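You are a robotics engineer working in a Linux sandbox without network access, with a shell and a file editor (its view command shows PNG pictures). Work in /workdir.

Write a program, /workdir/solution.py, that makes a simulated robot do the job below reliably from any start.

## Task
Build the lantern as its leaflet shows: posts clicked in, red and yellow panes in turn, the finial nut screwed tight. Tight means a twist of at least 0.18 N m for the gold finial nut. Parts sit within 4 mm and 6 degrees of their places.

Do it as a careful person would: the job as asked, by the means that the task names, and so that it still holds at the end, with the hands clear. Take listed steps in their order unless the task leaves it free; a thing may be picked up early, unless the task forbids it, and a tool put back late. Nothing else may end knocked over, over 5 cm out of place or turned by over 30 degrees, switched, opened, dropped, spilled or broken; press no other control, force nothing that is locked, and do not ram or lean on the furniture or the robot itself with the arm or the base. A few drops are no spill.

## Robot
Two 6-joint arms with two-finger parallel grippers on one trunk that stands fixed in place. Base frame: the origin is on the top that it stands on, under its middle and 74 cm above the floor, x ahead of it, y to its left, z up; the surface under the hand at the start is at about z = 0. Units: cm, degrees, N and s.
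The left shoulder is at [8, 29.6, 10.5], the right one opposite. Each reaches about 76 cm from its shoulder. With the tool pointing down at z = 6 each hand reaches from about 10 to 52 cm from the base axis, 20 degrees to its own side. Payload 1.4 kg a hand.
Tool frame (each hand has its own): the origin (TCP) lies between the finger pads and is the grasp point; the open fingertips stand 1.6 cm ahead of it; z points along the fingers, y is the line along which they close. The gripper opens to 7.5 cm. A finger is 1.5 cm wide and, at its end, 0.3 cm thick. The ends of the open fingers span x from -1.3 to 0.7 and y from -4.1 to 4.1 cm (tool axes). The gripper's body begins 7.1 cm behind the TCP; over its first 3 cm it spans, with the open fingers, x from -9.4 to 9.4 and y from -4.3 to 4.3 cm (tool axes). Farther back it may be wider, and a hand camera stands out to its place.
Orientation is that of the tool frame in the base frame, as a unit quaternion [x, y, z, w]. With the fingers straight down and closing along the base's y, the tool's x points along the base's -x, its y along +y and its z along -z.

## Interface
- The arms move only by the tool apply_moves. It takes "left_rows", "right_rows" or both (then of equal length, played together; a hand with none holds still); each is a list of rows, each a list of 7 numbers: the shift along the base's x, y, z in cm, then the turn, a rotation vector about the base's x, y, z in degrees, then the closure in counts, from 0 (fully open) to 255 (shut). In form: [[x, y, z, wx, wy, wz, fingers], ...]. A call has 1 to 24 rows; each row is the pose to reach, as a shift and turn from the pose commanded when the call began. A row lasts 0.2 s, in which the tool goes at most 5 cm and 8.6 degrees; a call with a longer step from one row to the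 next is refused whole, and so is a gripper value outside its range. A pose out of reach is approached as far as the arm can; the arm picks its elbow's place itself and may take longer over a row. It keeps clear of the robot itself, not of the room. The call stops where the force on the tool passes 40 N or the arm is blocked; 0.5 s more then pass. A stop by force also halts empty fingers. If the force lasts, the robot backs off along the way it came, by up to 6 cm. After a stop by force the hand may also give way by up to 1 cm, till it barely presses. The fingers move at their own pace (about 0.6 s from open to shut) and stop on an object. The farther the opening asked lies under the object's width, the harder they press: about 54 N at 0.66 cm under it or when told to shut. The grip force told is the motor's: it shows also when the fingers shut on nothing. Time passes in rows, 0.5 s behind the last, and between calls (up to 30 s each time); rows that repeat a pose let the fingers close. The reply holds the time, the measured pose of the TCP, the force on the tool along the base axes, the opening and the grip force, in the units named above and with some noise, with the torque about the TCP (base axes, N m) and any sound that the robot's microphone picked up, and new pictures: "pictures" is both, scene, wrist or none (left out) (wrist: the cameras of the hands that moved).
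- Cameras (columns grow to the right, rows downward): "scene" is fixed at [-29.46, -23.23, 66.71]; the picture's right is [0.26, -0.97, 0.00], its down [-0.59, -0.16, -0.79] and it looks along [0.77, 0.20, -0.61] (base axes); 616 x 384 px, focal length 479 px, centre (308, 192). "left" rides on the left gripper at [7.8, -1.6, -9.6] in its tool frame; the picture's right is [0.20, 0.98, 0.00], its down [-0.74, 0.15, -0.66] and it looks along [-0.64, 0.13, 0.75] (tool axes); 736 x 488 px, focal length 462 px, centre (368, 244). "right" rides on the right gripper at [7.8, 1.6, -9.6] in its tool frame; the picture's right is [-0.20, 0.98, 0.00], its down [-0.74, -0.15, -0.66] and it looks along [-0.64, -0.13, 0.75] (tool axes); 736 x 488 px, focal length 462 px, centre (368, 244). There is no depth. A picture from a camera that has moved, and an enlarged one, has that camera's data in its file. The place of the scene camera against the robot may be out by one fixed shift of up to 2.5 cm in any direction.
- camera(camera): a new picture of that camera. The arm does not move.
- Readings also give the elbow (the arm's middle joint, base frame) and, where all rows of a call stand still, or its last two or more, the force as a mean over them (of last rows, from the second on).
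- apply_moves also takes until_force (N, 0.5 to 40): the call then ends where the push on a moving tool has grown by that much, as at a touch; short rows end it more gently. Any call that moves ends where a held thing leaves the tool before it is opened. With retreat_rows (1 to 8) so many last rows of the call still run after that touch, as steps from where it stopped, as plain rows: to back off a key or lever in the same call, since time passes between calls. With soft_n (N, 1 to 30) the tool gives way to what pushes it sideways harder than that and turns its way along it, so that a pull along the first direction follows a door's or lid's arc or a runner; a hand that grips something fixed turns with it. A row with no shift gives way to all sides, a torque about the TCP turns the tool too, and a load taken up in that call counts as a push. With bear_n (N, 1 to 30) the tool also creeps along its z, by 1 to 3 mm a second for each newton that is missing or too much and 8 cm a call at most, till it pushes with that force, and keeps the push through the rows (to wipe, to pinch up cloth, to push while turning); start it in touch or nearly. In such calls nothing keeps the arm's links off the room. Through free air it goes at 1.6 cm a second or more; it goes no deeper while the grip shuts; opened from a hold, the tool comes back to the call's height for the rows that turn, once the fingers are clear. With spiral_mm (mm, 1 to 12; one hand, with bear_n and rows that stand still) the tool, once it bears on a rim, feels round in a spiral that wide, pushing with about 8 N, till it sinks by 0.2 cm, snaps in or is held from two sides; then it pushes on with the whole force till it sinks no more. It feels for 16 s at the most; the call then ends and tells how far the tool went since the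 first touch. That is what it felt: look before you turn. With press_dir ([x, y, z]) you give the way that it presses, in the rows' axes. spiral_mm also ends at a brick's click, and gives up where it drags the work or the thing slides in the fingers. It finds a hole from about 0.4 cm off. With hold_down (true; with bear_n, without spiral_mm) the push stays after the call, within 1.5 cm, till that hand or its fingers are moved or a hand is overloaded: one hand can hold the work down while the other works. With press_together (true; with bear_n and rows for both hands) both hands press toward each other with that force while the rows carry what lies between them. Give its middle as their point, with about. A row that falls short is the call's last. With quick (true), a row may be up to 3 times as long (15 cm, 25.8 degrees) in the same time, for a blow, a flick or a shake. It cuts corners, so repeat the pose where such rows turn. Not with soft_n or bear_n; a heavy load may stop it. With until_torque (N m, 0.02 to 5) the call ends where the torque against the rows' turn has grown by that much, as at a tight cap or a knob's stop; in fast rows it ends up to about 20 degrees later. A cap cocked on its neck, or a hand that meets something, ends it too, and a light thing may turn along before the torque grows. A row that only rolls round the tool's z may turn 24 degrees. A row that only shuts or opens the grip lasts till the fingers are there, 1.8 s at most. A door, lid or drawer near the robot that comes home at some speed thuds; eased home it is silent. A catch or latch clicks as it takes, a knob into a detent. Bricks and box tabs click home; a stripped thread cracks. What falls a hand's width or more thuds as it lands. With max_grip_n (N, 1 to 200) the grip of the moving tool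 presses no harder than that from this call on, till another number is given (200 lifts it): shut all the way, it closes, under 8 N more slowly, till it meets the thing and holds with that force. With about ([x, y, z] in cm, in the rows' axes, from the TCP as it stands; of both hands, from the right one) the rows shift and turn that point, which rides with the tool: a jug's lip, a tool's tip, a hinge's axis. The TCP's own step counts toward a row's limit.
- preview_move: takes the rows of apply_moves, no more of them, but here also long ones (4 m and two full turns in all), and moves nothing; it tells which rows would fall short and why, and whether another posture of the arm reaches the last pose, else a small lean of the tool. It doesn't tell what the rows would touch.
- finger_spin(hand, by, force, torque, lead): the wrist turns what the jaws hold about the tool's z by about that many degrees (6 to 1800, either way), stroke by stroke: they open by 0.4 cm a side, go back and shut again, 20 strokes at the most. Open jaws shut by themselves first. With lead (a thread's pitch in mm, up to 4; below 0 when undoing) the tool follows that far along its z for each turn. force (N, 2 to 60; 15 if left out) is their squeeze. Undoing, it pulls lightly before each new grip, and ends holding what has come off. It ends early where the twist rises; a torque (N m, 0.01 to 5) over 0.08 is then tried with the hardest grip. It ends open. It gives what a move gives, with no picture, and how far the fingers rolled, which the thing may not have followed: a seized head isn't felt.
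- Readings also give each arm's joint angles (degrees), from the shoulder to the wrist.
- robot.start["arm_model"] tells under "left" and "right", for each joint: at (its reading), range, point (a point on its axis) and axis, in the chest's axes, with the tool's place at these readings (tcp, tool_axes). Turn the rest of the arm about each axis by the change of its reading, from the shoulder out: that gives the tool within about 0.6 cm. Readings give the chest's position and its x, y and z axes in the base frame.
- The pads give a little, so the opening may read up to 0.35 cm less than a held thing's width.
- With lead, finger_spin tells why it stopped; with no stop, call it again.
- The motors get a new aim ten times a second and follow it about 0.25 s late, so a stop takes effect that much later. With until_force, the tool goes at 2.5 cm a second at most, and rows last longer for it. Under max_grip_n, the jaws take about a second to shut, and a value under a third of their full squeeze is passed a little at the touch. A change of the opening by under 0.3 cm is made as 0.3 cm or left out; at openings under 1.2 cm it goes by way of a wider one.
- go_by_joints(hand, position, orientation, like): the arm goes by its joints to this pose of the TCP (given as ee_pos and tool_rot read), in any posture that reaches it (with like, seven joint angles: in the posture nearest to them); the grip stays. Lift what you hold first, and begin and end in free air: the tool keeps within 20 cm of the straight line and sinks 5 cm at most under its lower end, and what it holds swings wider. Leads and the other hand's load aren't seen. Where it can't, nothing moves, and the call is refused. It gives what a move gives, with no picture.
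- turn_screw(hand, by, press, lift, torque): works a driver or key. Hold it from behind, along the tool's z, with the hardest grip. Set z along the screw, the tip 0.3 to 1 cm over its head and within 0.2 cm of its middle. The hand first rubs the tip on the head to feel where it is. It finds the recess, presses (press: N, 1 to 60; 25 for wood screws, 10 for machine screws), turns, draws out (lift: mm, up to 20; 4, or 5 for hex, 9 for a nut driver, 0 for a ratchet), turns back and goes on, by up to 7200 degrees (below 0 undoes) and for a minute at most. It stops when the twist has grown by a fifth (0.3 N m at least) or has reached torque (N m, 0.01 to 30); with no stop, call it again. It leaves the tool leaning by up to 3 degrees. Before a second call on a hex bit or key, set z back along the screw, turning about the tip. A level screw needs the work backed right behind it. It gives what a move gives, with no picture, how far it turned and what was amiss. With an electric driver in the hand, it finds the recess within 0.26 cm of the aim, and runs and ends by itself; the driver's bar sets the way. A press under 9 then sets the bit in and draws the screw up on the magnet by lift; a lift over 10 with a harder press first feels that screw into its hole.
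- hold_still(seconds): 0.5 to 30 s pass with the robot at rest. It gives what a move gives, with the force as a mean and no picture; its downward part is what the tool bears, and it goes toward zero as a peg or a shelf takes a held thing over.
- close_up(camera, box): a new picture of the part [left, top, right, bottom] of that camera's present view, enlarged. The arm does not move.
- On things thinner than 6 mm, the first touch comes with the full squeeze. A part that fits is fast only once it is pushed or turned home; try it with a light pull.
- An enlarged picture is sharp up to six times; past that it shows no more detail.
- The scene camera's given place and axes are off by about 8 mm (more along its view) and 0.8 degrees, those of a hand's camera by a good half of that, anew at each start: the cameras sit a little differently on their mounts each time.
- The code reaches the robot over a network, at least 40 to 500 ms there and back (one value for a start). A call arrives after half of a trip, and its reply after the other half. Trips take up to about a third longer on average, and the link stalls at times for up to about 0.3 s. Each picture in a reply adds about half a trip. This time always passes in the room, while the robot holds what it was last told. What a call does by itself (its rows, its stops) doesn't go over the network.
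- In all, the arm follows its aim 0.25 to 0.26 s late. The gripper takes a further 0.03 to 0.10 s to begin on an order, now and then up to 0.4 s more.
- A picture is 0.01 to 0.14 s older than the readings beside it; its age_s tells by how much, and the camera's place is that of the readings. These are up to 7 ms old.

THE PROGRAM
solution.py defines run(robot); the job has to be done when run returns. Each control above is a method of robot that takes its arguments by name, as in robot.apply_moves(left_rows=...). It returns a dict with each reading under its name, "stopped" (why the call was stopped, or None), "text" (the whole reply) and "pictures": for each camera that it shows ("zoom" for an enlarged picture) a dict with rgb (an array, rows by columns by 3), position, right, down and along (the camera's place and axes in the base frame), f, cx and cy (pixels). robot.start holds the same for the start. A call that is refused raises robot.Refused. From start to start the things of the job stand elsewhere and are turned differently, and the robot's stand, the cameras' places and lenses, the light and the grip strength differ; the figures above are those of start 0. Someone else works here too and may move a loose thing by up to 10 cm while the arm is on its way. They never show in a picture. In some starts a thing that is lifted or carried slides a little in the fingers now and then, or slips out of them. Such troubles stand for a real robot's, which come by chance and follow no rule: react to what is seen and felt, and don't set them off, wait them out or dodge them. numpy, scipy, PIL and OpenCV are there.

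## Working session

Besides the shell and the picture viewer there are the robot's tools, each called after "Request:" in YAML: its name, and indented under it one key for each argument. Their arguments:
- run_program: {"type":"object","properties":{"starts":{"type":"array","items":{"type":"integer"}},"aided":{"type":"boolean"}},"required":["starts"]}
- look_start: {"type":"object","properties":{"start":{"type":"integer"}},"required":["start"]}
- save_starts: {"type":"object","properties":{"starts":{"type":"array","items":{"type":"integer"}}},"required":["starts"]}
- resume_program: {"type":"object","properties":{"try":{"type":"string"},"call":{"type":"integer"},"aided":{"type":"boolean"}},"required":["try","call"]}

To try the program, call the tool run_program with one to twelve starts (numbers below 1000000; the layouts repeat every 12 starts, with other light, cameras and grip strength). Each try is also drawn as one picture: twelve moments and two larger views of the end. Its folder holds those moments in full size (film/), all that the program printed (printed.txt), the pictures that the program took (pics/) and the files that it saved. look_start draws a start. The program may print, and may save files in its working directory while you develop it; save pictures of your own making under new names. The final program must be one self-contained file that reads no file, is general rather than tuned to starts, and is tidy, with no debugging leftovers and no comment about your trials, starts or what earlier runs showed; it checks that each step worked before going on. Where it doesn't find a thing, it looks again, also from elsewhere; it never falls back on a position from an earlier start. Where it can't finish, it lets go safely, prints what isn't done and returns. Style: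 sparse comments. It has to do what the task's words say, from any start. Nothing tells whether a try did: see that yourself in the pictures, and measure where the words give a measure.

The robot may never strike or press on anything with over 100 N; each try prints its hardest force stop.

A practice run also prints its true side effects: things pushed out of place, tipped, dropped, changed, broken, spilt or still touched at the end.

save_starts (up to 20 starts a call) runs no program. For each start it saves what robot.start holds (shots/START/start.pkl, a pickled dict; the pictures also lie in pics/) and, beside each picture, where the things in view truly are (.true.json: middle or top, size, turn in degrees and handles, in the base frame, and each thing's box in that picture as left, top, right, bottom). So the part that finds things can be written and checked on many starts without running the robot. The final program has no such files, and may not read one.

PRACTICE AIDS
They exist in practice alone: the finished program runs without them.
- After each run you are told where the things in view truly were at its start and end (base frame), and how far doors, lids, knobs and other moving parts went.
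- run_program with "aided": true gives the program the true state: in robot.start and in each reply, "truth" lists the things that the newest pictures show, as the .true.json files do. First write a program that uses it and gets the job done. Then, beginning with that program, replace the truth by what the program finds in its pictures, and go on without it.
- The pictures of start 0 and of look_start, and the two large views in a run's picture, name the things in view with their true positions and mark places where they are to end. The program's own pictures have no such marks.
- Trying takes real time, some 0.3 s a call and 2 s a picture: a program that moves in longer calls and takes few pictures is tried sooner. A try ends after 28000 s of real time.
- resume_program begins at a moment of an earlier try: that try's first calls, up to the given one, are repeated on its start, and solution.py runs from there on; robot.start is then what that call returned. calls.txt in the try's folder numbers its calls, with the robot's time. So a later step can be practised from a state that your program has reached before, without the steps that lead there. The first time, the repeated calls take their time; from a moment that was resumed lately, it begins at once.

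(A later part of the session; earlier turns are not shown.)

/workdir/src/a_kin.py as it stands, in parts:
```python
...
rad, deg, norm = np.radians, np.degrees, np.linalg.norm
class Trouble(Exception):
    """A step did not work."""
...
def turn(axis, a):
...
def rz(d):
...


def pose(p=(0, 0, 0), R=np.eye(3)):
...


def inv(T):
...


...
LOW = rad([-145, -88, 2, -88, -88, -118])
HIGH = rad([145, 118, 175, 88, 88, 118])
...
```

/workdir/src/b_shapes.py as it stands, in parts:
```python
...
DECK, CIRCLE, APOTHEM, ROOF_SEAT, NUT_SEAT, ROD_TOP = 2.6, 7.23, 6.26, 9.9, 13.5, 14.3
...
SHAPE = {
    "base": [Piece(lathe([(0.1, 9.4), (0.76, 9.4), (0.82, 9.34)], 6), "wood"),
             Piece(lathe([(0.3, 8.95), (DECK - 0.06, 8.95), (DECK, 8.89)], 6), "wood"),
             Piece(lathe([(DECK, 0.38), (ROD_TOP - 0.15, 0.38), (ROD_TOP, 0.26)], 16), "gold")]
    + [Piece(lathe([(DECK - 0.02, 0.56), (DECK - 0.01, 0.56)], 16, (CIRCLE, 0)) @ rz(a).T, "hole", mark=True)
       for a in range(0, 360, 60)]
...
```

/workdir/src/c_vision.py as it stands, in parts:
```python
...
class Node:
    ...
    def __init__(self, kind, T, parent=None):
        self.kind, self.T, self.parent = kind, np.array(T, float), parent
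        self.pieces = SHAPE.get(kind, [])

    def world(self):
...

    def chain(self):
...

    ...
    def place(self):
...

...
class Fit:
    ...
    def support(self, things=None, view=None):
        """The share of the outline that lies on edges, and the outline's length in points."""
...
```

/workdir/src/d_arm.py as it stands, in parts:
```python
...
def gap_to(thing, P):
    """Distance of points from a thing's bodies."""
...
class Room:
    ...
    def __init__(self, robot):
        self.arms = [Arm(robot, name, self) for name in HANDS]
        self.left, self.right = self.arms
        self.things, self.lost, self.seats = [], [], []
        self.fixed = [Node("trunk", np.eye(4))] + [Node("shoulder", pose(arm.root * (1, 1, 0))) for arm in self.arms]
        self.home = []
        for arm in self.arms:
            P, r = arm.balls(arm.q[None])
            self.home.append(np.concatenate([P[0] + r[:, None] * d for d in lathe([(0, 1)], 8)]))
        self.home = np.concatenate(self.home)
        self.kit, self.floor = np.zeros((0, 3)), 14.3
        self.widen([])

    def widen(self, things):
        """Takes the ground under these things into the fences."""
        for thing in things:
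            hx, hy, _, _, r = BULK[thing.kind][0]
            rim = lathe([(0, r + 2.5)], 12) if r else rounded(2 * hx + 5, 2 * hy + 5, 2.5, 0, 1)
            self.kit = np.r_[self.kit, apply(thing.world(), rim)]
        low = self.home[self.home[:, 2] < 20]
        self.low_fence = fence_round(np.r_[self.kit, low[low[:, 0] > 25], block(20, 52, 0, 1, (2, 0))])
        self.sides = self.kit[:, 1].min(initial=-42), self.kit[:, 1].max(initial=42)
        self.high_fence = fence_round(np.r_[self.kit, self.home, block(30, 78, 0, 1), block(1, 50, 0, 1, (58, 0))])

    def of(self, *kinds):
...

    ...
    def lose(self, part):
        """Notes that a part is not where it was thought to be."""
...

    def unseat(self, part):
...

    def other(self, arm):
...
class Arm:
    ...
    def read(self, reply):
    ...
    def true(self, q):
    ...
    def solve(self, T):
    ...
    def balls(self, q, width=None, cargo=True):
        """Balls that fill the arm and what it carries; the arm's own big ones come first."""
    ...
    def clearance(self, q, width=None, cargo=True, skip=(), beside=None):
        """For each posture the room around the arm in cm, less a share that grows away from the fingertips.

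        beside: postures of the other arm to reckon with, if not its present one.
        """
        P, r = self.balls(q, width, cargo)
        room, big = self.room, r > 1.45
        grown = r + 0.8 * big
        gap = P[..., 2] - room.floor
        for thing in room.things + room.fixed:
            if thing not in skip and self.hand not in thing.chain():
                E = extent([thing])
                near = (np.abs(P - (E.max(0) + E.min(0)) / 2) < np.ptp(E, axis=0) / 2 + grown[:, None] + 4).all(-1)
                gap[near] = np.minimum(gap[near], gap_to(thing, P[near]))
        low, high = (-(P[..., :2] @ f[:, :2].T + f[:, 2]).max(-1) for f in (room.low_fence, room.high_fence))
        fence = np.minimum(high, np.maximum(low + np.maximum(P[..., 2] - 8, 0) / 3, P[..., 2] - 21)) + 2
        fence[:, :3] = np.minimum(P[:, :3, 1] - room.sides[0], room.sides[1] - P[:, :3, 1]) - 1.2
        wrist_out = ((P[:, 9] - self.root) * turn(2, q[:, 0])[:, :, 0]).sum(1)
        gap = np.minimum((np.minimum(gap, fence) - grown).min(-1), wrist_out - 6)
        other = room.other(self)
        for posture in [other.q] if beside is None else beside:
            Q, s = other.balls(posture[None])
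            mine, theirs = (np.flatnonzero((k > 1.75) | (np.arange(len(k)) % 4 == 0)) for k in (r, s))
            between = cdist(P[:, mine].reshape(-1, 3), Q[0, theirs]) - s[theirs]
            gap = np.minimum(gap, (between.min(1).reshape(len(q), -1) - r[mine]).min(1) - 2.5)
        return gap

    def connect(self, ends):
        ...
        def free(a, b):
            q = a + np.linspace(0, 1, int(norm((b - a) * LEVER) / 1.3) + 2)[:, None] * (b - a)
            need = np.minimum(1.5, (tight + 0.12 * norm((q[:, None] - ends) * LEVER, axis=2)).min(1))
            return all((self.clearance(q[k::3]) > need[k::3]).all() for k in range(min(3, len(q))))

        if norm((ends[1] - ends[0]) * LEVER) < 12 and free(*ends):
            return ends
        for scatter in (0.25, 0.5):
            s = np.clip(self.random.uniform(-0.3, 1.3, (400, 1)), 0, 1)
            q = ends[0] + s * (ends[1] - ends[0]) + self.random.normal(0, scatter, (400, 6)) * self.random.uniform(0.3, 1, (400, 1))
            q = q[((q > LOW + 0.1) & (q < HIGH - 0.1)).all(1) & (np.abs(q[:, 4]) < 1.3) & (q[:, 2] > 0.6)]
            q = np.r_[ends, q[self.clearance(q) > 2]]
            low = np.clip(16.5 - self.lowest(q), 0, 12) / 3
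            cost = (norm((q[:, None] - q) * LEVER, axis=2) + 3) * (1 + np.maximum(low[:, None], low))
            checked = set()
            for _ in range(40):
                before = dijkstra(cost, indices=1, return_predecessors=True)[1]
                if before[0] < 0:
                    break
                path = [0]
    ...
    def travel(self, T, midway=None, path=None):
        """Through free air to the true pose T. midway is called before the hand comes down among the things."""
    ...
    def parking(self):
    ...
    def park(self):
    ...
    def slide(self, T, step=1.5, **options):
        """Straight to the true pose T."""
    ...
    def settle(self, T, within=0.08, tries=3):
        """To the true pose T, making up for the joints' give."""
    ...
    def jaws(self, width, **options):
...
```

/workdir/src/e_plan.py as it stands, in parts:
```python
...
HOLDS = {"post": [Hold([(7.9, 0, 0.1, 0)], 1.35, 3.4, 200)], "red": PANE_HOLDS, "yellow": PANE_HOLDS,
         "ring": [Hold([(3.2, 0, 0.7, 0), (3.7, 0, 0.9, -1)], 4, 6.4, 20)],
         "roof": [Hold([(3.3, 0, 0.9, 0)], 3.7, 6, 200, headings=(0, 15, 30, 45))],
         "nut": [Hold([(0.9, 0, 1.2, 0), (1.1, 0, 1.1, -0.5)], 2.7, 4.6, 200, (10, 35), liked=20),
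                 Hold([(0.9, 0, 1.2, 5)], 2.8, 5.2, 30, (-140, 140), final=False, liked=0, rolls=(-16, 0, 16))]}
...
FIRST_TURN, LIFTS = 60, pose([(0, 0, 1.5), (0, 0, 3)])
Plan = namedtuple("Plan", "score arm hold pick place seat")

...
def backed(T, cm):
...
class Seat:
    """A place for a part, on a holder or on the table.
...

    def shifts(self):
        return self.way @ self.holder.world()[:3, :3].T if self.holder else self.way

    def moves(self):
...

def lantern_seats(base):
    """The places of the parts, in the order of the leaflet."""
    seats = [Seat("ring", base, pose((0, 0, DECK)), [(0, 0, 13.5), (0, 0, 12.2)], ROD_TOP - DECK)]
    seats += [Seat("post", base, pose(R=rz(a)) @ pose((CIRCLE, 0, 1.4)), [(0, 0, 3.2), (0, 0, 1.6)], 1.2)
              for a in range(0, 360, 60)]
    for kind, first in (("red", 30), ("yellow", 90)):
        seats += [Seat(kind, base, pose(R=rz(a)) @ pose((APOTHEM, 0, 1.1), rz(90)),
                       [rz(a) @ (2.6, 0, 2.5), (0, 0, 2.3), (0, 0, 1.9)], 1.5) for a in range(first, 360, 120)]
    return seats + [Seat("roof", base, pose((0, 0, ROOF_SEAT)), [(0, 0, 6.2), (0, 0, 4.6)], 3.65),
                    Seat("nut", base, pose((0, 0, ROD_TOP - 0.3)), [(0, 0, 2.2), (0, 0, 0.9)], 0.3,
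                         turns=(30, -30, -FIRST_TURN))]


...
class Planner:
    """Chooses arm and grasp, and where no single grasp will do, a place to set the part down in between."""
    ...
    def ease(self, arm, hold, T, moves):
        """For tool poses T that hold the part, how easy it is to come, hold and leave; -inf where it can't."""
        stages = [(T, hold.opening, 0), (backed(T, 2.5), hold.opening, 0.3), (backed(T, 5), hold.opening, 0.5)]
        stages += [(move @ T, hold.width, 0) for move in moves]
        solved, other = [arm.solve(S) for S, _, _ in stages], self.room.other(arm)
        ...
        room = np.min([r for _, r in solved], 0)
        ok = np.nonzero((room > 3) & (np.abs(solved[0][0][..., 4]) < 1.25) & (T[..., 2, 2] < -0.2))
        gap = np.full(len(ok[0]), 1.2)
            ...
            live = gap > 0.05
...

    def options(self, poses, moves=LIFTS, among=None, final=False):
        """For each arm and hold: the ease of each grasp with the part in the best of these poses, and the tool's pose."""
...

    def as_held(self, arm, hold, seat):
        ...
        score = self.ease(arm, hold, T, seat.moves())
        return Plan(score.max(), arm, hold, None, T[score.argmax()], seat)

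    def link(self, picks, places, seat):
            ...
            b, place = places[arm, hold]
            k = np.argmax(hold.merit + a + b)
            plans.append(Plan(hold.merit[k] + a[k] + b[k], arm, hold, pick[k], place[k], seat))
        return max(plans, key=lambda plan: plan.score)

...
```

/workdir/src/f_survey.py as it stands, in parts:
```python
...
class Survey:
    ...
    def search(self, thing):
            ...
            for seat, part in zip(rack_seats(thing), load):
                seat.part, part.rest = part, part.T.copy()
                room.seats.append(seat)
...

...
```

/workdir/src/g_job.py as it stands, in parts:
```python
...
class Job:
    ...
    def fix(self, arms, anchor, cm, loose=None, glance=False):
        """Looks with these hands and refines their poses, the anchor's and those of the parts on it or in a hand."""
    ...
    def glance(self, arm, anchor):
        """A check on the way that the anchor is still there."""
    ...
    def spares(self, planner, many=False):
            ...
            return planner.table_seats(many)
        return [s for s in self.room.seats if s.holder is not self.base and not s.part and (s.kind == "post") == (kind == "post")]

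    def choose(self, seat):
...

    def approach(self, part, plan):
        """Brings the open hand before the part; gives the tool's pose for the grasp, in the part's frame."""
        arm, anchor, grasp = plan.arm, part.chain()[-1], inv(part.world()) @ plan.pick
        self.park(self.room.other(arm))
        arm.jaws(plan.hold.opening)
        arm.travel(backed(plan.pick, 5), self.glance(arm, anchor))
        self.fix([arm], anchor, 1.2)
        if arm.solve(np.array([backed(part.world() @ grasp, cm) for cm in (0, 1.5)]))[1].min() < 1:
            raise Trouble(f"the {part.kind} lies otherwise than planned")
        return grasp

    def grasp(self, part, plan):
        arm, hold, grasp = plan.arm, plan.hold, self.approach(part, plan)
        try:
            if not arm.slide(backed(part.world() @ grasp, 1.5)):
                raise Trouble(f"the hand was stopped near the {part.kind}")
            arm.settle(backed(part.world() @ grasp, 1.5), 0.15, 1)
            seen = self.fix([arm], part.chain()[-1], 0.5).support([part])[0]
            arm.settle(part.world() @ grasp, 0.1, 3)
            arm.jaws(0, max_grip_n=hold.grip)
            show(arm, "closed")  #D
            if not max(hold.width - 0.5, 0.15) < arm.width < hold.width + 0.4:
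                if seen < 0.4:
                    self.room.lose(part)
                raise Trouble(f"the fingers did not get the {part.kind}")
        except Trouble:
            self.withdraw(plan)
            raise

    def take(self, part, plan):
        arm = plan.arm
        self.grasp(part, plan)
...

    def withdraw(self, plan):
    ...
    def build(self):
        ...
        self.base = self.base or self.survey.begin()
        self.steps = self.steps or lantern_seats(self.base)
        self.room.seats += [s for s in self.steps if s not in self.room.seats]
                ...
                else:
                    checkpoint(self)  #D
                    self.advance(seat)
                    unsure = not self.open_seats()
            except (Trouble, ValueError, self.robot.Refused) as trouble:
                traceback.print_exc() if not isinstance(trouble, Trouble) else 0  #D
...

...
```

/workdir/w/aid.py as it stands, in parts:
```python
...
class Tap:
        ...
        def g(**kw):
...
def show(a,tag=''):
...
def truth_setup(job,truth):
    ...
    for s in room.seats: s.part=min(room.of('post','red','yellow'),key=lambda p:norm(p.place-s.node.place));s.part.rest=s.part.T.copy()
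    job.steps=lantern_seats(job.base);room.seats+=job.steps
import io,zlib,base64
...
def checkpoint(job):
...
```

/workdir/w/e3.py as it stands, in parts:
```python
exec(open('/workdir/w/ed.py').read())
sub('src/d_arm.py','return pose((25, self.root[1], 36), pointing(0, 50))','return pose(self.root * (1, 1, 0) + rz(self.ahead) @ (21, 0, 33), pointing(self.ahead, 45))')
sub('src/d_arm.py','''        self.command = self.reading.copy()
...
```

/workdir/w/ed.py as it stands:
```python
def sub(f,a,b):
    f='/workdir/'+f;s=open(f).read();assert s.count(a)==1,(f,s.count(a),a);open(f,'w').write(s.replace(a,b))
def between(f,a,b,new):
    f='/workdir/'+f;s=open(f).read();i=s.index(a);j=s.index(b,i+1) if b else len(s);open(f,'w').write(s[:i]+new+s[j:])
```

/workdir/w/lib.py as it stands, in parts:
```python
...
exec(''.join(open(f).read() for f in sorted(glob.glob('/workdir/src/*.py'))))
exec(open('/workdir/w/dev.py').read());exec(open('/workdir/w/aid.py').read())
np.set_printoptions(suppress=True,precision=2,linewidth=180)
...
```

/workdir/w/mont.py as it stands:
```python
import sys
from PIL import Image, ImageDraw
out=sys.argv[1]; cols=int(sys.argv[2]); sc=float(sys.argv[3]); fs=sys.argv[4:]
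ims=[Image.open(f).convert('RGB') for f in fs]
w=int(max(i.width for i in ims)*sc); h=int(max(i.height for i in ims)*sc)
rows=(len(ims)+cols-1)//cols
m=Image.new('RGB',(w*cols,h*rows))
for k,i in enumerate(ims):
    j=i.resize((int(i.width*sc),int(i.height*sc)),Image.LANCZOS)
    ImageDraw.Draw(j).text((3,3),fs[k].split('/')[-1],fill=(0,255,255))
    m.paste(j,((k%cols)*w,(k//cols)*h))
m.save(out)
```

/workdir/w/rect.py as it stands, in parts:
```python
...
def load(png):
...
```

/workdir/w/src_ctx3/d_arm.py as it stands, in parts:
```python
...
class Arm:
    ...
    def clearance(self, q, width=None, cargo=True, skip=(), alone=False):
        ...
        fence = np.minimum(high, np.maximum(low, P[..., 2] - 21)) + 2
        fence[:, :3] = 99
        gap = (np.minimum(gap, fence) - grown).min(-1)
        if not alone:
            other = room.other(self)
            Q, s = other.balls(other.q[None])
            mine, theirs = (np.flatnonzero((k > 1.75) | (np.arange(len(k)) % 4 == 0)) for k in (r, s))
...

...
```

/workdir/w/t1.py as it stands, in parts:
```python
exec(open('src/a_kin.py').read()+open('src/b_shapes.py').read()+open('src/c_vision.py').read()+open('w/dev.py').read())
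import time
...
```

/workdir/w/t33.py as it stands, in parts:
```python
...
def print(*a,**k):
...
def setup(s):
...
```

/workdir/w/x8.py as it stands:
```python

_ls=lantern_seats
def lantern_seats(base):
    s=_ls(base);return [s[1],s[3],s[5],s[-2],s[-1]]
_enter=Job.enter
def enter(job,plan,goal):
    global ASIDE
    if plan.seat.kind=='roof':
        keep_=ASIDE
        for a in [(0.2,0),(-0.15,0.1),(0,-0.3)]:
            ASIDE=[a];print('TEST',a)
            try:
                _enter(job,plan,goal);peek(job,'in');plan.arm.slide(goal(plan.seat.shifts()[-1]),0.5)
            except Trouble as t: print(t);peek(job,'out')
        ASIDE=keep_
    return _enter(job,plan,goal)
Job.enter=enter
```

```bash
cd /workdir; cp -r src w/src_bak7; cat > w/e1.py <<'EOF'
exec(open('/workdir/w/ed.py').read())
sub('src/d_arm.py','''        fence[:, :3] = np.minimum(P[:, :3, 1] - room.sides[0], room.sides[1] - P[:, :3, 1]) - 1.2
        wrist_out = ((P[:, 9] - self.root) * turn(2, q[:, 0])[:, :, 0]).sum(1)
        gap = np.minimum((np.minimum(gap, fence) - grown).min(-1), wrist_out - 6)
''','''        fence[:, :3] = 99
        elbow_in = np.minimum(P[:, 2, 1] - room.sides[0], room.sides[1] - P[:, 2, 1])
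        wrist_out = ((P[:, 9] - self.root) * turn(2, q[:, 0])[:, :, 0]).sum(1)
        gap = np.min([(np.minimum(gap, fence) - grown).min(-1), 4 * (elbow_in - 6.3), wrist_out - 6], 0)
''')
sub('src/d_arm.py','min(initial=-42), self.kit[:, 1].max(initial=42)','min(initial=-43.5), self.kit[:, 1].max(initial=43.5)')
sub('src/d_arm.py','''        self.kit, self.floor = np.zeros((0, 3)), 14.3
''','''        self.kit, self.floor, self.whim = np.zeros((0, 3)), 14.3, 0
''')
sub('src/c_vision.py','''        self.pieces = SHAPE.get(kind, [])
''','''        self.pieces, self.rest = SHAPE.get(kind, []), self.T.copy()
''')
sub('src/f_survey.py','seat.part, part.rest = part, part.T.copy()','seat.part = part')
sub('src/e_plan.py','"score arm hold pick place seat"','"score arm hold grasp pick place seat"')
sub('src/e_plan.py','Plan(score.max(), arm, hold, None, T[score.argmax()], seat)','Plan(score.max(), arm, hold, None, None, T[score.argmax()], seat)')
sub('src/e_plan.py','''            k = np.argmax(hold.merit + a + b)
            plans.append(Plan(hold.merit[k] + a[k] + b[k], arm, hold, pick[k], place[k], seat))
''','''            score = hold.merit + a + b + arm.random.normal(0, self.room.whim, len(a))
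            k = np.argmax(score)
            plans.append(Plan(score[k], arm, hold, hold.poses[k], pick[k], place[k], seat))
''')
sub('src/e_plan.py','''    def shifts(self):''','''    def twin(self):
        """The same place, as a stopover."""
        return Seat(self.kind, self.holder, self.node.T, self.way, self.mouth)

    def shifts(self):''')
sub('src/e_plan.py','''def lantern_seats(base):
    """The places of the parts, in the order of the leaflet."""''','''def lantern_seats(base, arms):
    """The places of the parts, in the order of the leaflet. Slots near a shoulder come first, as they may need a stopover."""''')
sub('src/e_plan.py','''        seats += [Seat(kind, base, pose(R=rz(a)) @ pose((APOTHEM, 0, 1.1), rz(90)),
                       [rz(a) @ (2.6, 0, 2.5), (0, 0, 2.3), (0, 0, 1.9)], 1.5) for a in range(first, 360, 120)]
''','''        slots = [Seat(kind, base, pose(R=rz(a)) @ pose((APOTHEM, 0, 1.1), rz(90)),
                      [rz(a) @ (2.6, 0, 2.5), (0, 0, 2.3), (0, 0, 1.9)], 1.5) for a in range(first, 360, 120)]
        seats += sorted(slots, key=lambda slot: min(norm(slot.node.place - arm.root) for arm in arms))
''')
sub('src/g_job.py','lantern_seats(self.base)','lantern_seats(self.base, self.room.arms)')
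sub('w/aid.py','lantern_seats(job.base)','lantern_seats(job.base,room.arms)')
sub('w/x8.py','''def lantern_seats(base):
    s=_ls(base)''','''def lantern_seats(base,arms):
    s=_ls(base,arms)''')
sub('src/g_job.py','''        return [s for s in self.room.seats if s.holder is not self.base and not s.part and (s.kind == "post") == (kind == "post")]
''','''        free = [s for s in self.room.seats if not s.part]
        slots = [s.twin() for s in free if s.holder is self.base and s.kind == kind != "post" and many]
        return slots + [s for s in free if s.holder is not self.base and (s.kind == "post") == (kind == "post")]
''')
between('src/g_job.py','    def approach(self','    def take(self','''    def approach(self, part, plan):
        """Brings the open hand before the part, whose frame is first turned into the like one that the plan means."""
        arm, anchor, spin = plan.arm, part.chain()[-1], inv(part.world()) @ plan.pick @ inv(plan.grasp)
        part.T, part.rest = part.T @ spin, part.rest @ spin
        self.park(self.room.other(arm))
        arm.jaws(plan.hold.opening)
        arm.travel(backed(plan.pick, 5), self.glance(arm, anchor))
        self.fix([arm], anchor, 1.2)
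        if arm.solve(np.array([backed(part.world() @ plan.grasp, cm) for cm in (0, 1.5)]))[1].min() < 1:
            raise Trouble(f"the {part.kind} lies otherwise than planned")

    def grasp(self, part, plan):
        arm, hold, goal = plan.arm, plan.hold, lambda cm: backed(part.world() @ plan.grasp, cm)
        self.approach(part, plan)
        try:
            if not arm.slide(goal(1.5)):
                raise Trouble(f"the hand was stopped near the {part.kind}")
            arm.settle(goal(1.5), 0.15, 1)
            seen = self.fix([arm], part.chain()[-1], 0.5).support([part])[0]
            arm.settle(goal(0), 0.1, 3)
            arm.jaws(0, max_grip_n=hold.grip)
            show(arm, "closed")  #D
            if not max(hold.width - 0.5, 0.15) < arm.width < hold.width + 0.4:
                if seen < 0.4:
                    self.room.lose(part)
                raise Trouble(f"the fingers did not get the {part.kind}")
        except Trouble:
            self.withdraw(plan)
            raise

''')
sub('src/g_job.py','''                else:
                    checkpoint(self)  #D
''','''                else:
                    checkpoint(self)  #D
                    self.room.whim = 0.4 * max(moves[seat] - 3, 0)
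''')
EOF
python3 w/e1.py; (python3 w/t33.py 8 2 0 3 4 5 > w/o1.txt 2>&1 &); python3 w/t33.py 11 1 7 9 10 > w/o2.txt 2>&1; sleep 45; grep -v "watch\|strokes" w/o1.txt w/o2.txt | cut -d: -f2- | grep -v "^POST\|^RING" | cut -c1-150
```

```text
== layout 8
Setback: no way to grasp the red and bring it in
Setback: no way to grasp the red and bring it in
Setback: no way to grasp the red and bring it in
Setback: no way to grasp the red and bring it in
Setback: no way to grasp the red and bring it in
Setback: no way to grasp the red and bring it in
Traceback (most recent call last):
  File "/workdir/w/t33.py", line 41, in <module>
    try: job=setup(s);job.build()
                      ~~~~~~~~~^^
  File "<string>", line 1916, in build
Trouble: too many setbacks with the red
cpu 22 calls 129 t 264
== layout 2
RED  [ 15.1 -11.6   1.1] 10.6 right lean 10.0 10.0
RED  [ 25.9 -10.4   1.1] 10.9 right lean 10.0 10.0
RED  [19.5 -1.7  1.1] 6.6 right lean 10.0 10.0
YELLOW  [ 20.9 -14.1   1.1] 11.6 right lean 10.0 10.0
YELLOW  [14.5 -5.4  1.1] 10.6 right lean 15.0 15.0
YELLOW  [25.3 -4.2  1.1] 5.8 right lean 30.0 30.0
ROOF  [20.2 -7.9  9.9] 12.5 right lean 20.0 20.0
NUT DETOUR [42. -6.  0.] 3.3 right lean 26.0 14.0
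NUT DETOUR [26. 10.  0.] 6.6 right lean 39.0 34.0
NUT  [20.2 -7.9 14. ] 9.5 right lean 20.0 20.0
cpu 43 calls 316 t 625
== layout 0
RED  [ 30.8 -17.7   1.1] 11.1 left lean 35.0 35.0
RED  [35.8 -8.   1.1] 9.8 right lean 40.0 40.0
RED DETOUR [54.3 -3.2  0.5] 3.3 right lean 65.0 65.0
RED  [ 41.7 -17.1   1.1] 9.7 right lean 40.0 40.0
YELLOW  [ 30.5 -11.5   1.1] 9.6 left lean 40.0 40.0
YELLOW  [ 36.4 -20.6   1.1] 7.0 right lean 55.0 55.0
YELLOW  [ 41.4 -10.9   1.1] 9.3 left lean 45.0 45.0
ROOF  [ 36.1 -14.3   9.9] 11.2 right lean 35.0 35.0
NUT DETOUR [32. 10.  0.] 6.2 right lean 42.0 34.0
NUT  [ 36.1 -14.3  14. ] 9.7 right lean 20.0 20.0
cpu 32 calls 326 t 594
== layout 3
RED  [ 26.6 -14.2   1.1] 11.5 right lean 10.0 10.0
RED  [21.8 -4.5  1.1] 10.2 right lean 20.0 20.0
RED DETOUR [ 34.3 -26.3   0.5] 7.9 right lean 20.0 20.0
RED  [32.6 -5.3  1.1] 9.9 right lean 10.0 10.0
YELLOW  [ 21.4 -10.7   1.1] 10.6 right lean 20.0 20.0
YELLOW  [ 32.2 -11.5   1.1] 10.6 right lean 10.0 10.0
YELLOW DETOUR [ 34.3 -26.3   0.5] 6.6 right lean 30.0 30.0
YELLOW  [27.4 -1.8  1.1] 10.8 right lean 10.0 10.0
ROOF  [27.  -8.   9.9] 12.4 right lean 20.0 20.0
NUT DETOUR [44.  6.  0.] 4.1 left lean 9.0 11.0
NUT DETOUR [44.  6.  0.] 6.4 right lean 39.0 34.0
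NUT  [27. -8. 14.] 9.2 left lean 25.0 25.0
cpu 81 calls 352 t 673
== layout 4
RED  [ 20.7 -16.2   1.1] 10.5 right lean 20.0 20.0
RED  [19.9 -5.4  1.1] 11.3 right lean 10.0 10.0
RED  [ 29.6 -10.2   1.1] 5.7 right lean 5.0 5.0
YELLOW  [ 17.2 -11.    1.1] 11.5 right lean 25.0 25.0
YELLOW  [ 26.9 -15.8   1.1] 11.3 right lean 15.0 15.0
YELLOW  [26.1 -5.   1.1] 4.2 right lean 45.0 45.0
ROOF  [ 23.4 -10.6   9.9] 12.4 right lean 20.0 20.0
NUT DETOUR [ 46. -10.   0.] 7.0 right lean 41.0 34.0
NUT  [ 23.4 -10.6  14. ] 9.5 right lean 20.0 20.0
cpu 31 calls 302 t 579
== layout 5
RED  [ 22.4 -17.7   1.1] 9.4 right lean 5.0 5.0
RED  [ 33.3 -17.5   1.1] 11.4 right lean 20.0 20.0
RED DETOUR [ 29.5 -32.1   0.5] 8.5 right lean 20.0 20.0
RED  [27.7 -8.2  1.1] 10.9 right lean 10.0 10.0
YELLOW  [ 27.9 -20.8   1.1] 11.8 right lean 20.0 20.0
YELLOW  [ 22.3 -11.5   1.1] 11.0 right lean 10.0 10.0
YELLOW DETOUR [ 28.6 -40.7   0.5] 6.0 right lean 30.0 30.0
YELLOW  [ 33.2 -11.3   1.1] 9.7 right lean 20.0 20.0
ROOF  [ 27.8 -14.5   9.9] 12.3 right lean 20.0 20.0
NUT DETOUR [14. -2.  0.] 5.6 left lean 36.0 39.0
NUT  [ 27.8 -14.5  14. ] 9.7 right lean 20.0 20.0
cpu 33 calls 340 t 662
== layout 11
Setback: no clear way for the left arm
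Setback: no clear way for the left arm
Setback: no clear way for the left arm
Setback: no clear way for the left arm
Setback: no clear way for the left arm
Setback: no clear way for the left arm
Traceback (most recent call last):
  File "/workdir/w/t33.py", line 41, in <module>
    try: job=setup(s);job.build()
                      ~~~~~~~~~^^
  File "<string>", line 1916, in build
Trouble: too many setbacks with the ring
cpu 51 calls 18 t 21
== layout 1
RED  [ 14.7 -16.5   1.1] 9.5 right lean 10.0 10.0
RED  [ 25.5 -15.3   1.1] 11.0 right lean 20.0 20.0
RED  [19.1 -6.6  1.1] 5.3 right lean 0.0 0.0
YELLOW  [ 20.5 -19.    1.1] 11.4 right lean 15.0 15.0
YELLOW  [ 14.1 -10.3   1.1] 11.4 right lean 10.0 10.0
YELLOW DETOUR [ 36.2 -33.    0.5] 6.5 right lean 30.0 30.0
YELLOW  [24.9 -9.1  1.1] 10.5 right lean 10.0 10.0
ROOF  [ 19.8 -12.8   9.9] 12.4 right lean 20.0 20.0
NUT DETOUR [42. -2.  0.] 4.3 left lean 28.0 24.0
NUT DETOUR [42. -2.  0.] 6.6 left lean 39.0 34.0
NUT  [ 19.8 -12.8  14. ] 9.1 right lean 25.0 25.0
cpu 45 calls 335 t 667
== layout 7
RED  [ 25.7 -11.    1.1] 12.1 right lean 15.0 15.0
RED  [ 35.1 -16.4   1.1] 9.6 right lean 10.0 10.0
RED DETOUR [ 36.1 -26.1   0.5] 8.1 right lean 30.0 30.0
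RED  [35.1 -5.6  1.1] 10.8 right lean 20.0 20.0
YELLOW  [ 28.9 -16.4   1.1] 10.9 right lean 15.0 15.0
YELLOW  [28.9 -5.6  1.1] 10.9 right lean 10.0 10.0
YELLOW DETOUR [ 36.1 -26.1   0.5] 7.4 right lean 50.0 50.0
YELLOW  [ 38.3 -11.    1.1] 11.8 right lean 15.0 15.0
ROOF  [ 32.  -11.    9.9] 12.2 right lean 20.0 20.0
NUT DETOUR [24.  6.  0.] 5.2 left lean 37.0 39.0
NUT  [ 32. -11.  14.] 9.7 right lean 20.0 20.0
cpu 35 calls 336 t 643
== layout 9
RED  [ 18.8 -15.3   1.1] 10.0 right lean 10.0 10.0
RED  [16.9 -4.6  1.1] 11.0 right lean 20.0 20.0
RED  [27.1 -8.3  1.1] 10.6 right lean 10.0 10.0
YELLOW  [ 14.7 -10.5   1.1] 11.4 right lean 10.0 10.0
YELLOW  [ 24.9 -14.2   1.1] 10.3 right lean 20.0 20.0
YELLOW  [23.  -3.5  1.1] 7.5 right lean 35.0 35.0
ROOF  [20.9 -9.4  9.9] 12.4 right lean 20.0 20.0
NUT DETOUR [44. -6.  0.] 6.5 right lean 41.0 34.0
NUT  [20.9 -9.4 14. ] 9.4 right lean 20.0 20.0
cpu 35 calls 302 t 596
== layout 10
RED  [ 18.8 -14.5   1.1] 9.6 right lean 10.0 10.0
RED  [ 29.  -11.    1.1] 9.5 right lean 20.0 20.0
RED DETOUR [ 36.2 -27.3   0.5] 8.6 right lean 25.0 25.0
RED  [20.9 -3.9  1.1] 11.4 right lean 10.0 10.0
YELLOW  [ 24.9 -15.7   1.1] 10.9 right lean 15.0 15.0
YELLOW  [16.8 -8.6  1.1] 10.2 right lean 10.0 10.0
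YELLOW DETOUR [ 36.2 -27.3   0.5] 6.3 right lean 30.0 30.0
YELLOW  [27.  -5.1  1.1] 9.8 right lean 10.0 10.0
ROOF  [22.9 -9.8  9.9] 12.4 right lean 20.0 20.0
NUT DETOUR [46. -4.  0.] 2.1 left lean 50.0 34.0
NUT  [22.9 -9.8 14. ] 9.6 right lean 20.0 20.0
cpu 62 calls 339 t 664
```

```bash
cd /workdir; cat > w/t41.py <<'EOF'
__name__='x';exec(open('w/t33.py').read())
job=setup(8);room=job.room
for s in job.steps[:7]:
    p=[p for p in room.of(s.kind) if p.parent is not job.base][0];room.unseat(p);p.parent,p.T=job.base,s.node.T.copy();s.part=p
seat=job.steps[7];part=room.of('red')[0];pl=Planner(room,part)
print(seat.node.place,room.sides)
hold=HOLDS['red'][0]
for arm in room.arms:
  for P in seat.poses:
    T=seat.node.world()@P@hold.poses[54:81]
    q,rm=arm.solve(T);rm2=np.min([arm.solve(m@T)[1] for m in seat.moves()]+[arm.solve(backed(T,5))[1]],0)
    e=pl.ease(arm,hold,T,seat.moves())
    for k in range(0,27,2):
        if rm[k]>-5: print(arm.name,-65+5*k,deg(q[k]).round(),rm[k].round(),rm2[k].round(),'elbow',arm.true(q[k])[1][1].round(1),arm.clearance(q[k:k+1],2.4,False,[part],[]),e[k].round(1))
EOF
python3 w/t41.py
```

```text
[ 12.97 -15.92   1.1 ] (-44.35955886007488, 43.5)
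left 15 [-82.  44.  49.  77.  12. -51.] 11.0 -9.0 elbow [ 9.   9.9 29.5] [0.95] -inf
left 25 [-85.  36.  64.  65.  20. -52.] 23.0 7.0 elbow [ 7.6 12.7 31.9] [1.18] -inf
left 35 [-88.  30.  76.  54.  29. -52.] 34.0 19.0 elbow [ 6.6 14.9 33.4] [-0.64] -inf
left 45 [-91.  25.  86.  43.  38. -52.] 45.0 31.0 elbow [ 5.8 16.8 34.4] [-2.04] -inf
left 55 [-94.  22.  96.  30.  47. -50.] 41.0 38.0 elbow [ 5.1 18.1 35. ] [-3.82] -inf
left 65 [-97.  20. 105.  15.  57. -45.] 31.0 28.0 elbow [ 4.6 18.9 35.3] [-5.42] -inf
left -55 [-101.   25.  108.   22.   51.  121.] -3.0 -3.0 elbow [ 3.5 17.  34.4] [-7.48] -inf
left -45 [-99.  25. 101.  35.  41. 118.] -0.0 -0.0 elbow [ 3.9 17.2 34.5] [-6.2] -inf
left -35 [-97.  25.  94.  45.  32. 118.] 0.0 0.0 elbow [ 4.5 16.9 34.4] [-4.53] -inf
left -25 [-94.  27.  86.  56.  22. 118.] -0.0 -0.0 elbow [ 5.1 16.  34. ] [-3.6] -inf
left -15 [-91.  31.  76.  66.  13. 120.] -2.0 -2.0 elbow [ 5.8 14.6 33.2] [-2.17] -inf
left -5 [-87.  36.  65.  77.   4. 123.] -5.0 -5.0 elbow [ 6.8 12.5 31.9] [-0.19] -inf
right -65 [ 14.  22. 129.  86.  39.  22.] 2.0 -8.0 elbow [ 17.4 -27.2  35. ] [-1.66] -inf
right -55 [ 15.  12. 130.  83.  36.  30.] 5.0 -6.0 elbow [ 13.3 -28.   36.3] [-0.97] -inf
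right -45 [ 18.   3. 131.  80.  32.  38.] 8.0 -4.0 elbow [  9.2 -28.9  36.9] [-0.18] -inf
right -35 [ 22.  -5. 131.  78.  27.  46.] 10.0 -2.0 elbow [  5.5 -30.2  36.8] [0.48] -inf
right -25 [ 27. -13. 131.  76.  21.  54.] 12.0 0.0 elbow [  2.5 -31.8  36.2] [0.52] -inf
right -15 [ 34. -19. 131.  75.  13.  63.] 13.0 2.0 elbow [  0.5 -33.7  35.4] [0.53] -inf
right -5 [ 43. -24. 131.  74.   5.  73.] 14.0 3.0 elbow [ -0.3 -35.8  34.7] [0.59] -inf
right 5 [ 53. -26. 130.  75.  -5.  83.] 13.0 2.0 elbow [  0.3 -37.6  34.3] [0.85] -inf
right 15 [ 64. -25. 130.  77. -15.  94.] 11.0 -1.0 elbow [  1.9 -38.4  34.3] [-1.42] -inf
right 25 [ 75. -22. 129.  81. -24. 106.] 7.0 -5.0 elbow [  3.9 -37.8  34.9] [1.03] -inf
right 35 [ 84. -17. 128.  86. -31. 119.] -1.0 -10.0 elbow [  5.4 -35.7  35.7] [0.09] -inf
right -65 [109.  25. 126.  88. -36. -20.] -0.0 -10.0 elbow [  1.7 -17.8  34.5] [-4.97] -inf
right -55 [108.  15. 126.  85. -33. -27.] 3.0 -8.0 elbow [  3.2 -21.4  36. ] [-5.18] -inf
right -45 [106.   6. 127.  82. -30. -34.] 6.0 -5.0 elbow [  4.6 -25.2  36.7] [-4.17] -inf
right -35 [102.  -2. 128.  79. -25. -42.] 9.0 -3.0 elbow [  5.8 -28.9  36.9] [-4.3] -inf
right -25 [ 98. -10. 129.  77. -19. -49.] 11.0 -1.0 elbow [  6.3 -32.4  36.5] [-3.] -inf
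right -15 [ 92. -16. 129.  75. -13. -57.] 13.0 1.0 elbow [  6.1 -35.5  35.8] [-0.41] -inf
right -5 [ 84. -22. 130.  74.  -5. -66.] 14.0 3.0 elbow [  5.1 -37.7  35. ] [0.59] -inf
right 5 [ 74. -25. 130.  74.   5. -76.] 14.0 3.0 elbow [  3.4 -38.9  34.4] [-3.17] -inf
right 15 [ 63. -26. 130.  75.  15. -87.] 13.0 1.0 elbow [  1.6 -38.6  34.2] [-2.06] -inf
right 25 [ 52. -24. 130.  78.  25. -99.] 10.0 -3.0 elbow [  0.5 -37.   34.5] [1.33] -inf
right 35 [  42.  -20.  129.   83.   33. -112.] 5.0 -8.0 elbow [  0.8 -34.7  35.3] [1.6] -inf
```

```bash
cd /workdir; timeout 100 python3 -u w/t37.py 11 2>&1 | head -12 | cut -c1-330
```

```text
RING DETOUR [ 12. -14.   0.] 7.4 left lean 5.0 5.0
from [-12. -26.  81.  80.  -0.   0.] [26.54 25.58 33.  ] to [-120.  -18.  129.   72.    4.   54.] [ 2.61 14.65  8.88] [ 0.09  0.01 -1.  ] [2.56 2.8 ] ['take', 'grasp', 'approach', 'travel', 'route']
1 [2.56] [18.36] [-12. -26.  81.  80.  -0.   0.]
10 [2.8  2.98 3.03 3.03 3.07 3.05 3.03 3.03 3.01 3.1 ] [ 7.23  8.42  9.66 10.81 11.88 13.13 14.07 15.22 15.52 16.26] [-123.  -20.  108.   84.    5.   51.]
Setback: no clear way for the left arm
RING DETOUR [ 12. -14.   0.] 7.4 left lean 5.0 5.0
from [-12. -26.  81.  80.  -0.   0.] [26.54 25.58 33.  ] to [-120.  -18.  129.   72.    4.   54.] [ 2.61 14.65  8.88] [ 0.09  0.01 -1.  ] [2.56 2.8 ] ['take', 'grasp', 'approach', 'travel', 'route']
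1 [2.56] [18.36] [-12. -26.  81.  80.  -0.   0.]
10 [2.8  2.78 2.98 3.08 3.1  3.09 3.05 3.   3.01 2.98] [ 7.23  8.53  9.45 10.13 11.02 12.15 12.9  14.04 15.22 16.07] [-123.  -21.  112.   86.   16.   61.]
Setback: no clear way for the left arm
RING DETOUR [ 12. -14.   0.] 8.1 left lean 5.0 5.0
from [-12. -26.  81.  80.  -0.   0.] [26.54 25.58 33.  ] to [-120.  -18.  129.   72.    4.   54.] [ 2.61 14.65  8.88] [ 0.09  0.01 -1.  ] [2.56 2.8 ] ['take', 'grasp', 'approach', 'travel', 'route']
```

```bash
cd /workdir; ls shots/0 shots/0/pics; python3 w/mont.py w/m1.png 3 0.8 $(for i in 0 1 2 3 4 5 6 7 8 9 10 11; do ls shots/$i/pics/*scene.png; done); python3 w/mont.py w/m2.png 4 0.5 $(for i in 0 1 2 3 4 5 6 7 8 9 10 11; do ls shots/$i/pics/*right.png; done)
```

```text
shots/0:
pics
start.pkl

shots/0/pics:
000_left.json
000_left.png
000_left.true.json
000_right.json
000_right.png
000_right.true.json
000_scene.json
000_scene.png
000_scene.true.json
```

View /workdir/w/m1.png

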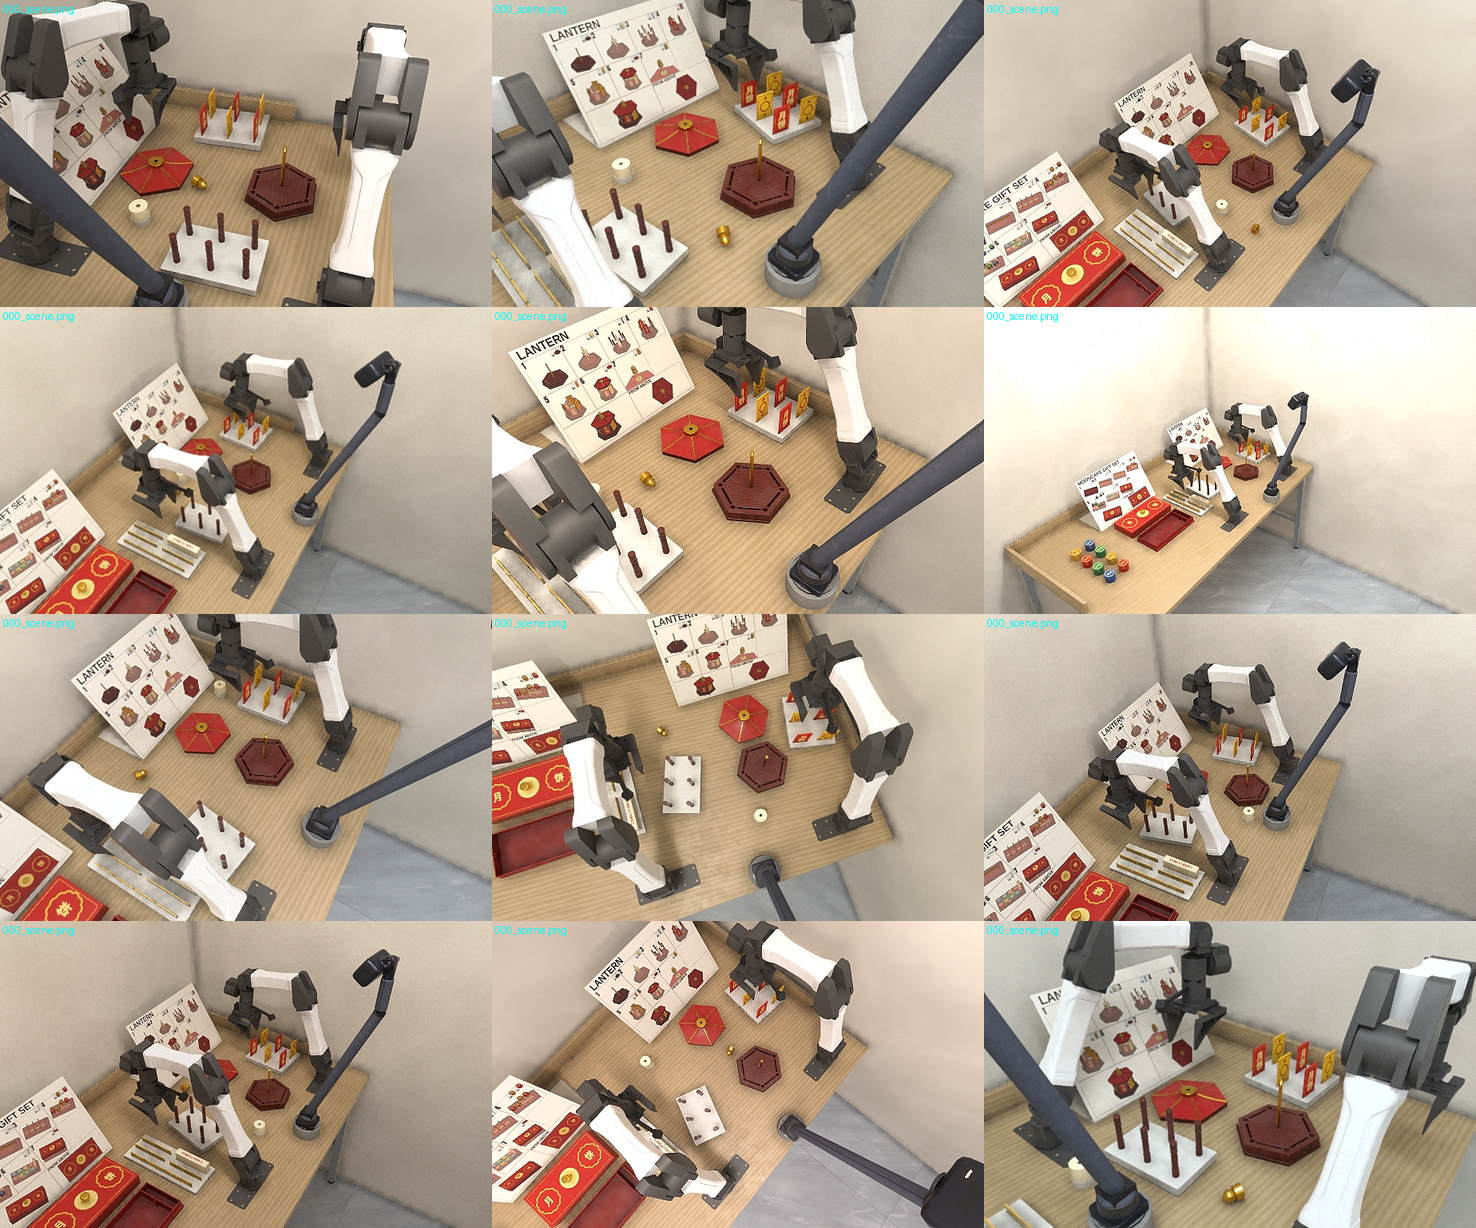

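```bash
cd /workdir; cat >> w/t41.py <<'EOF'
print('----')
arm=room.left;other=room.right;parked=[other.solve(other.parking())[0]]
T=seat.node.world()@seat.poses[0]@hold.poses[54:81][15:20]
for S,w in [(T,2.4),(backed(T,2.5),2.4),(backed(T,5),2.4)]+[(m@T,.4) for m in seat.moves()]:
    q,rm=arm.solve(S);print(rm.round(),arm.clearance(q,w,False,[part],[]),arm.clearance(q,w,False,[part],parked))
    P,r=arm.balls(q[3:4],w,False);g={t.kind:(gap_to(t,P[0])-r-.8*(r>1.45)) for t in room.fixed[:1]};print([(k,v.min().round(1),v.argmin()) for k,v in g.items()])
EOF
python3 w/t41.py | sed -n '/----/,$p'; python3 - <<'EOF'
import pickle
d=pickle.load(open('/workdir/shots/0/start.pkl','rb'));print(d['arm_model']['left']['range'])
EOF
```

```text
----
[ 3. 11. 17. 23. 29.] [0.87 0.95 1.1  1.18 0.38] [-0.29 -0.28  0.18  1.01  0.38]
[('trunk', 1.2, 4)]
[-6.  4. 12. 18. 24.] [ 2.34  2.17  1.37  0.77 -0.46] [-1.99 -1.61 -0.69  0.61 -0.46]
[('trunk', 0.8, 4)]
[-15.  -4.   5.  12.  18.] [ 2.62  2.06  0.93  0.1  -1.27] [-2.37 -2.25 -0.86  0.1  -1.27]
[('trunk', 0.1, 5)]
[-11.  -9.   1.   7.  13.] [ 1.52  1.59  1.07  0.08 -0.7 ] [-2.24 -2.94 -2.66 -1.42 -0.7 ]
[('trunk', 0.1, 4)]
[-8.  3. 11. 17. 23.] [1.78 1.81 1.8  1.15 0.39] [-1.95 -1.81 -1.19 -0.2   0.39]
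[('trunk', 1.1, 4)]
[-5.  5. 12. 18. 24.] [1.53 1.65 1.68 1.16 0.39] [-1.69 -1.57 -0.98 -0.02  0.39]
[('trunk', 1.2, 4)]
[[-148.0, 173.0], [-88.0, 118.0], [0.0, 0.0], [2.0, 175.0], [-88.0, 88.0], [2.0, 178.0], [-118.0, 118.0]]
```

```bash
cd /workdir; cat > w/e2.py <<'EOF'
exec(open('/workdir/w/ed.py').read())
sub('src/d_arm.py','''        gap = np.min([(np.minimum(gap, fence) - grown).min(-1), 4 * (elbow_in - 6.3), wrist_out - 6], 0)
''','''        gap = np.minimum(gap, fence) - grown
        gap = np.min([np.where(big | (gap > 0), gap, 10 * gap).min(-1), 4 * (elbow_in - 6.3), wrist_out - 6], 0)
''')
sub('src/d_arm.py','''            s = np.clip(self.random.uniform(-0.3, 1.3, (400, 1)), 0, 1)
            q = ends[0] + s * (ends[1] - ends[0]) + self.random.normal(0, scatter, (400, 6)) * self.random.uniform(0.3, 1, (400, 1))
            q = q[((q > LOW + 0.1) & (q < HIGH - 0.1)).all(1) & (np.abs(q[:, 4]) < 1.3) & (q[:, 2] > 0.6)]
''','''            s = np.clip(self.random.uniform(-0.3, 1.3, (400, 1)), 0, 1).repeat(6, 1)
            s[::3, 0] = self.random.permutation(s[::3, 0])
            q = ends[0] + s * (ends[1] - ends[0]) + self.random.normal(0, scatter, (400, 6)) * self.random.uniform(0.1, 1, (400, 1))
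            q = np.clip(q, LOW + 0.08, HIGH - 0.08)[(np.abs(q[:, 4]) < 1.3) & (q[:, 2] > 0.6)]
''')
between('src/e_plan.py','        ok = np.nonzero((room > 3)','    def options(','''        ok = np.nonzero((room > 1) & (np.abs(solved[0][0][..., 4]) < 1.25) & (T[..., 2, 2] < -0.2))
        gap = np.full(len(ok[0]), 1.2)
        for k, ((q, _), (_, width, more)) in enumerate(zip(solved, stages)):
            live = gap > -0.6
            if live.any():
                gap[live] = np.minimum(gap[live], arm.clearance(q[ok][live], width, False, [self.part], parked[:k == 2]) - more)
        score, last_resort = np.full(room.shape, -np.inf), (gap < 0.05) | (room[ok] < 3)
        score[ok] = np.where(gap > -0.6, 3 * gap + np.minimum(room[ok], 12) / 4 - np.abs(solved[0][0][ok][:, 4]) - 10 * last_resort,
                             -np.inf)
        return score

''')
EOF
python3 w/e2.py; (python3 w/t33.py 8 2 0 3 4 > w/o1.txt 2>&1 &); python3 w/t33.py 11 1 7 9 10 5 > w/o2.txt 2>&1; sleep 5; grep -v "watch\|strokes" w/o1.txt w/o2.txt | cut -d: -f2- | awk '/==|cpu|Setback|DETOUR|REACH|Trouble|Error/ || /\] -?[0-4]\.[0-9] /' | cut -c1-150
```

```text
== layout 8
RED  [ 13.  -15.9   1.1] -2.6 right lean 5.0 5.0
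YELLOW DETOUR [ 36.5 -27.3   0.5] 5.8 right lean 20.0 20.0
NUT DETOUR [40. -4.  0.] 2.1 left lean 34.0 36.0
NUT DETOUR [ 38. -12.   0.] 6.3 right lean 39.0 34.0
cpu 92 calls 331 t 658
== layout 2
NUT DETOUR [42. -6.  0.] 3.3 right lean 26.0 14.0
NUT DETOUR [26. 10.  0.] 6.6 right lean 39.0 34.0
cpu 56 calls 318 t 636
== layout 0
RED DETOUR [54.3 -3.2  0.5] 3.3 right lean 65.0 65.0
NUT DETOUR [32. 10.  0.] 6.2 right lean 42.0 34.0
cpu 37 calls 328 t 599
== layout 3
RED DETOUR [ 34.3 -26.3   0.5] 7.9 right lean 20.0 20.0
YELLOW DETOUR [ 34.3 -26.3   0.5] 6.6 right lean 30.0 30.0
NUT DETOUR [44.  6.  0.] 4.1 left lean 9.0 11.0
NUT DETOUR [44.  6.  0.] 6.4 right lean 39.0 34.0
cpu 89 calls 348 t 666
== layout 11
RING DETOUR [ 12. -14.   0.] 7.4 left lean 5.0 5.0
Setback: no clear way for the left arm
RING DETOUR [ 12. -14.   0.] 7.4 left lean 5.0 5.0
Setback: no clear way for the left arm
RING DETOUR [ 12. -14.   0.] 7.3 left lean 5.0 5.0
Setback: no clear way for the left arm
RING DETOUR [ 12. -14.   0.] 8.3 left lean 10.0 10.0
Setback: no clear way for the left arm
RING DETOUR [ 12. -14.   0.] 9.4 left lean 0.0 0.0
Setback: no clear way for the left arm
RING DETOUR [44.  8.  0.] 10.9 left lean 10.0 10.0
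Setback: no clear way for the left arm
Trouble: too many setbacks with the ring
cpu 52 calls 18 t 21
== layout 1
YELLOW DETOUR [ 36.2 -33.    0.5] 6.5 right lean 30.0 30.0
NUT DETOUR [42. -2.  0.] 4.3 left lean 28.0 24.0
NUT DETOUR [42. -2.  0.] 6.6 left lean 39.0 34.0
cpu 50 calls 336 t 671
== layout 7
RED DETOUR [ 36.1 -26.1   0.5] 8.1 right lean 30.0 30.0
YELLOW DETOUR [ 36.1 -26.1   0.5] 7.4 right lean 50.0 50.0
NUT DETOUR [24.  6.  0.] 5.2 left lean 37.0 39.0
cpu 41 calls 339 t 645
== layout 9
NUT DETOUR [44. -6.  0.] 6.5 right lean 41.0 34.0
cpu 44 calls 310 t 598
== layout 10
RED DETOUR [ 36.2 -27.3   0.5] 8.6 right lean 25.0 25.0
YELLOW DETOUR [ 36.2 -27.3   0.5] 6.3 right lean 30.0 30.0
NUT DETOUR [46. -4.  0.] 2.1 left lean 50.0 34.0
cpu 78 calls 343 t 687
== layout 5
RED DETOUR [ 29.5 -32.1   0.5] 8.5 right lean 20.0 20.0
YELLOW DETOUR [ 28.6 -40.7   0.5] 6.0 right lean 30.0 30.0
NUT DETOUR [14. -2.  0.] 5.6 left lean 36.0 39.0
cpu 42 calls 336 t 651
```

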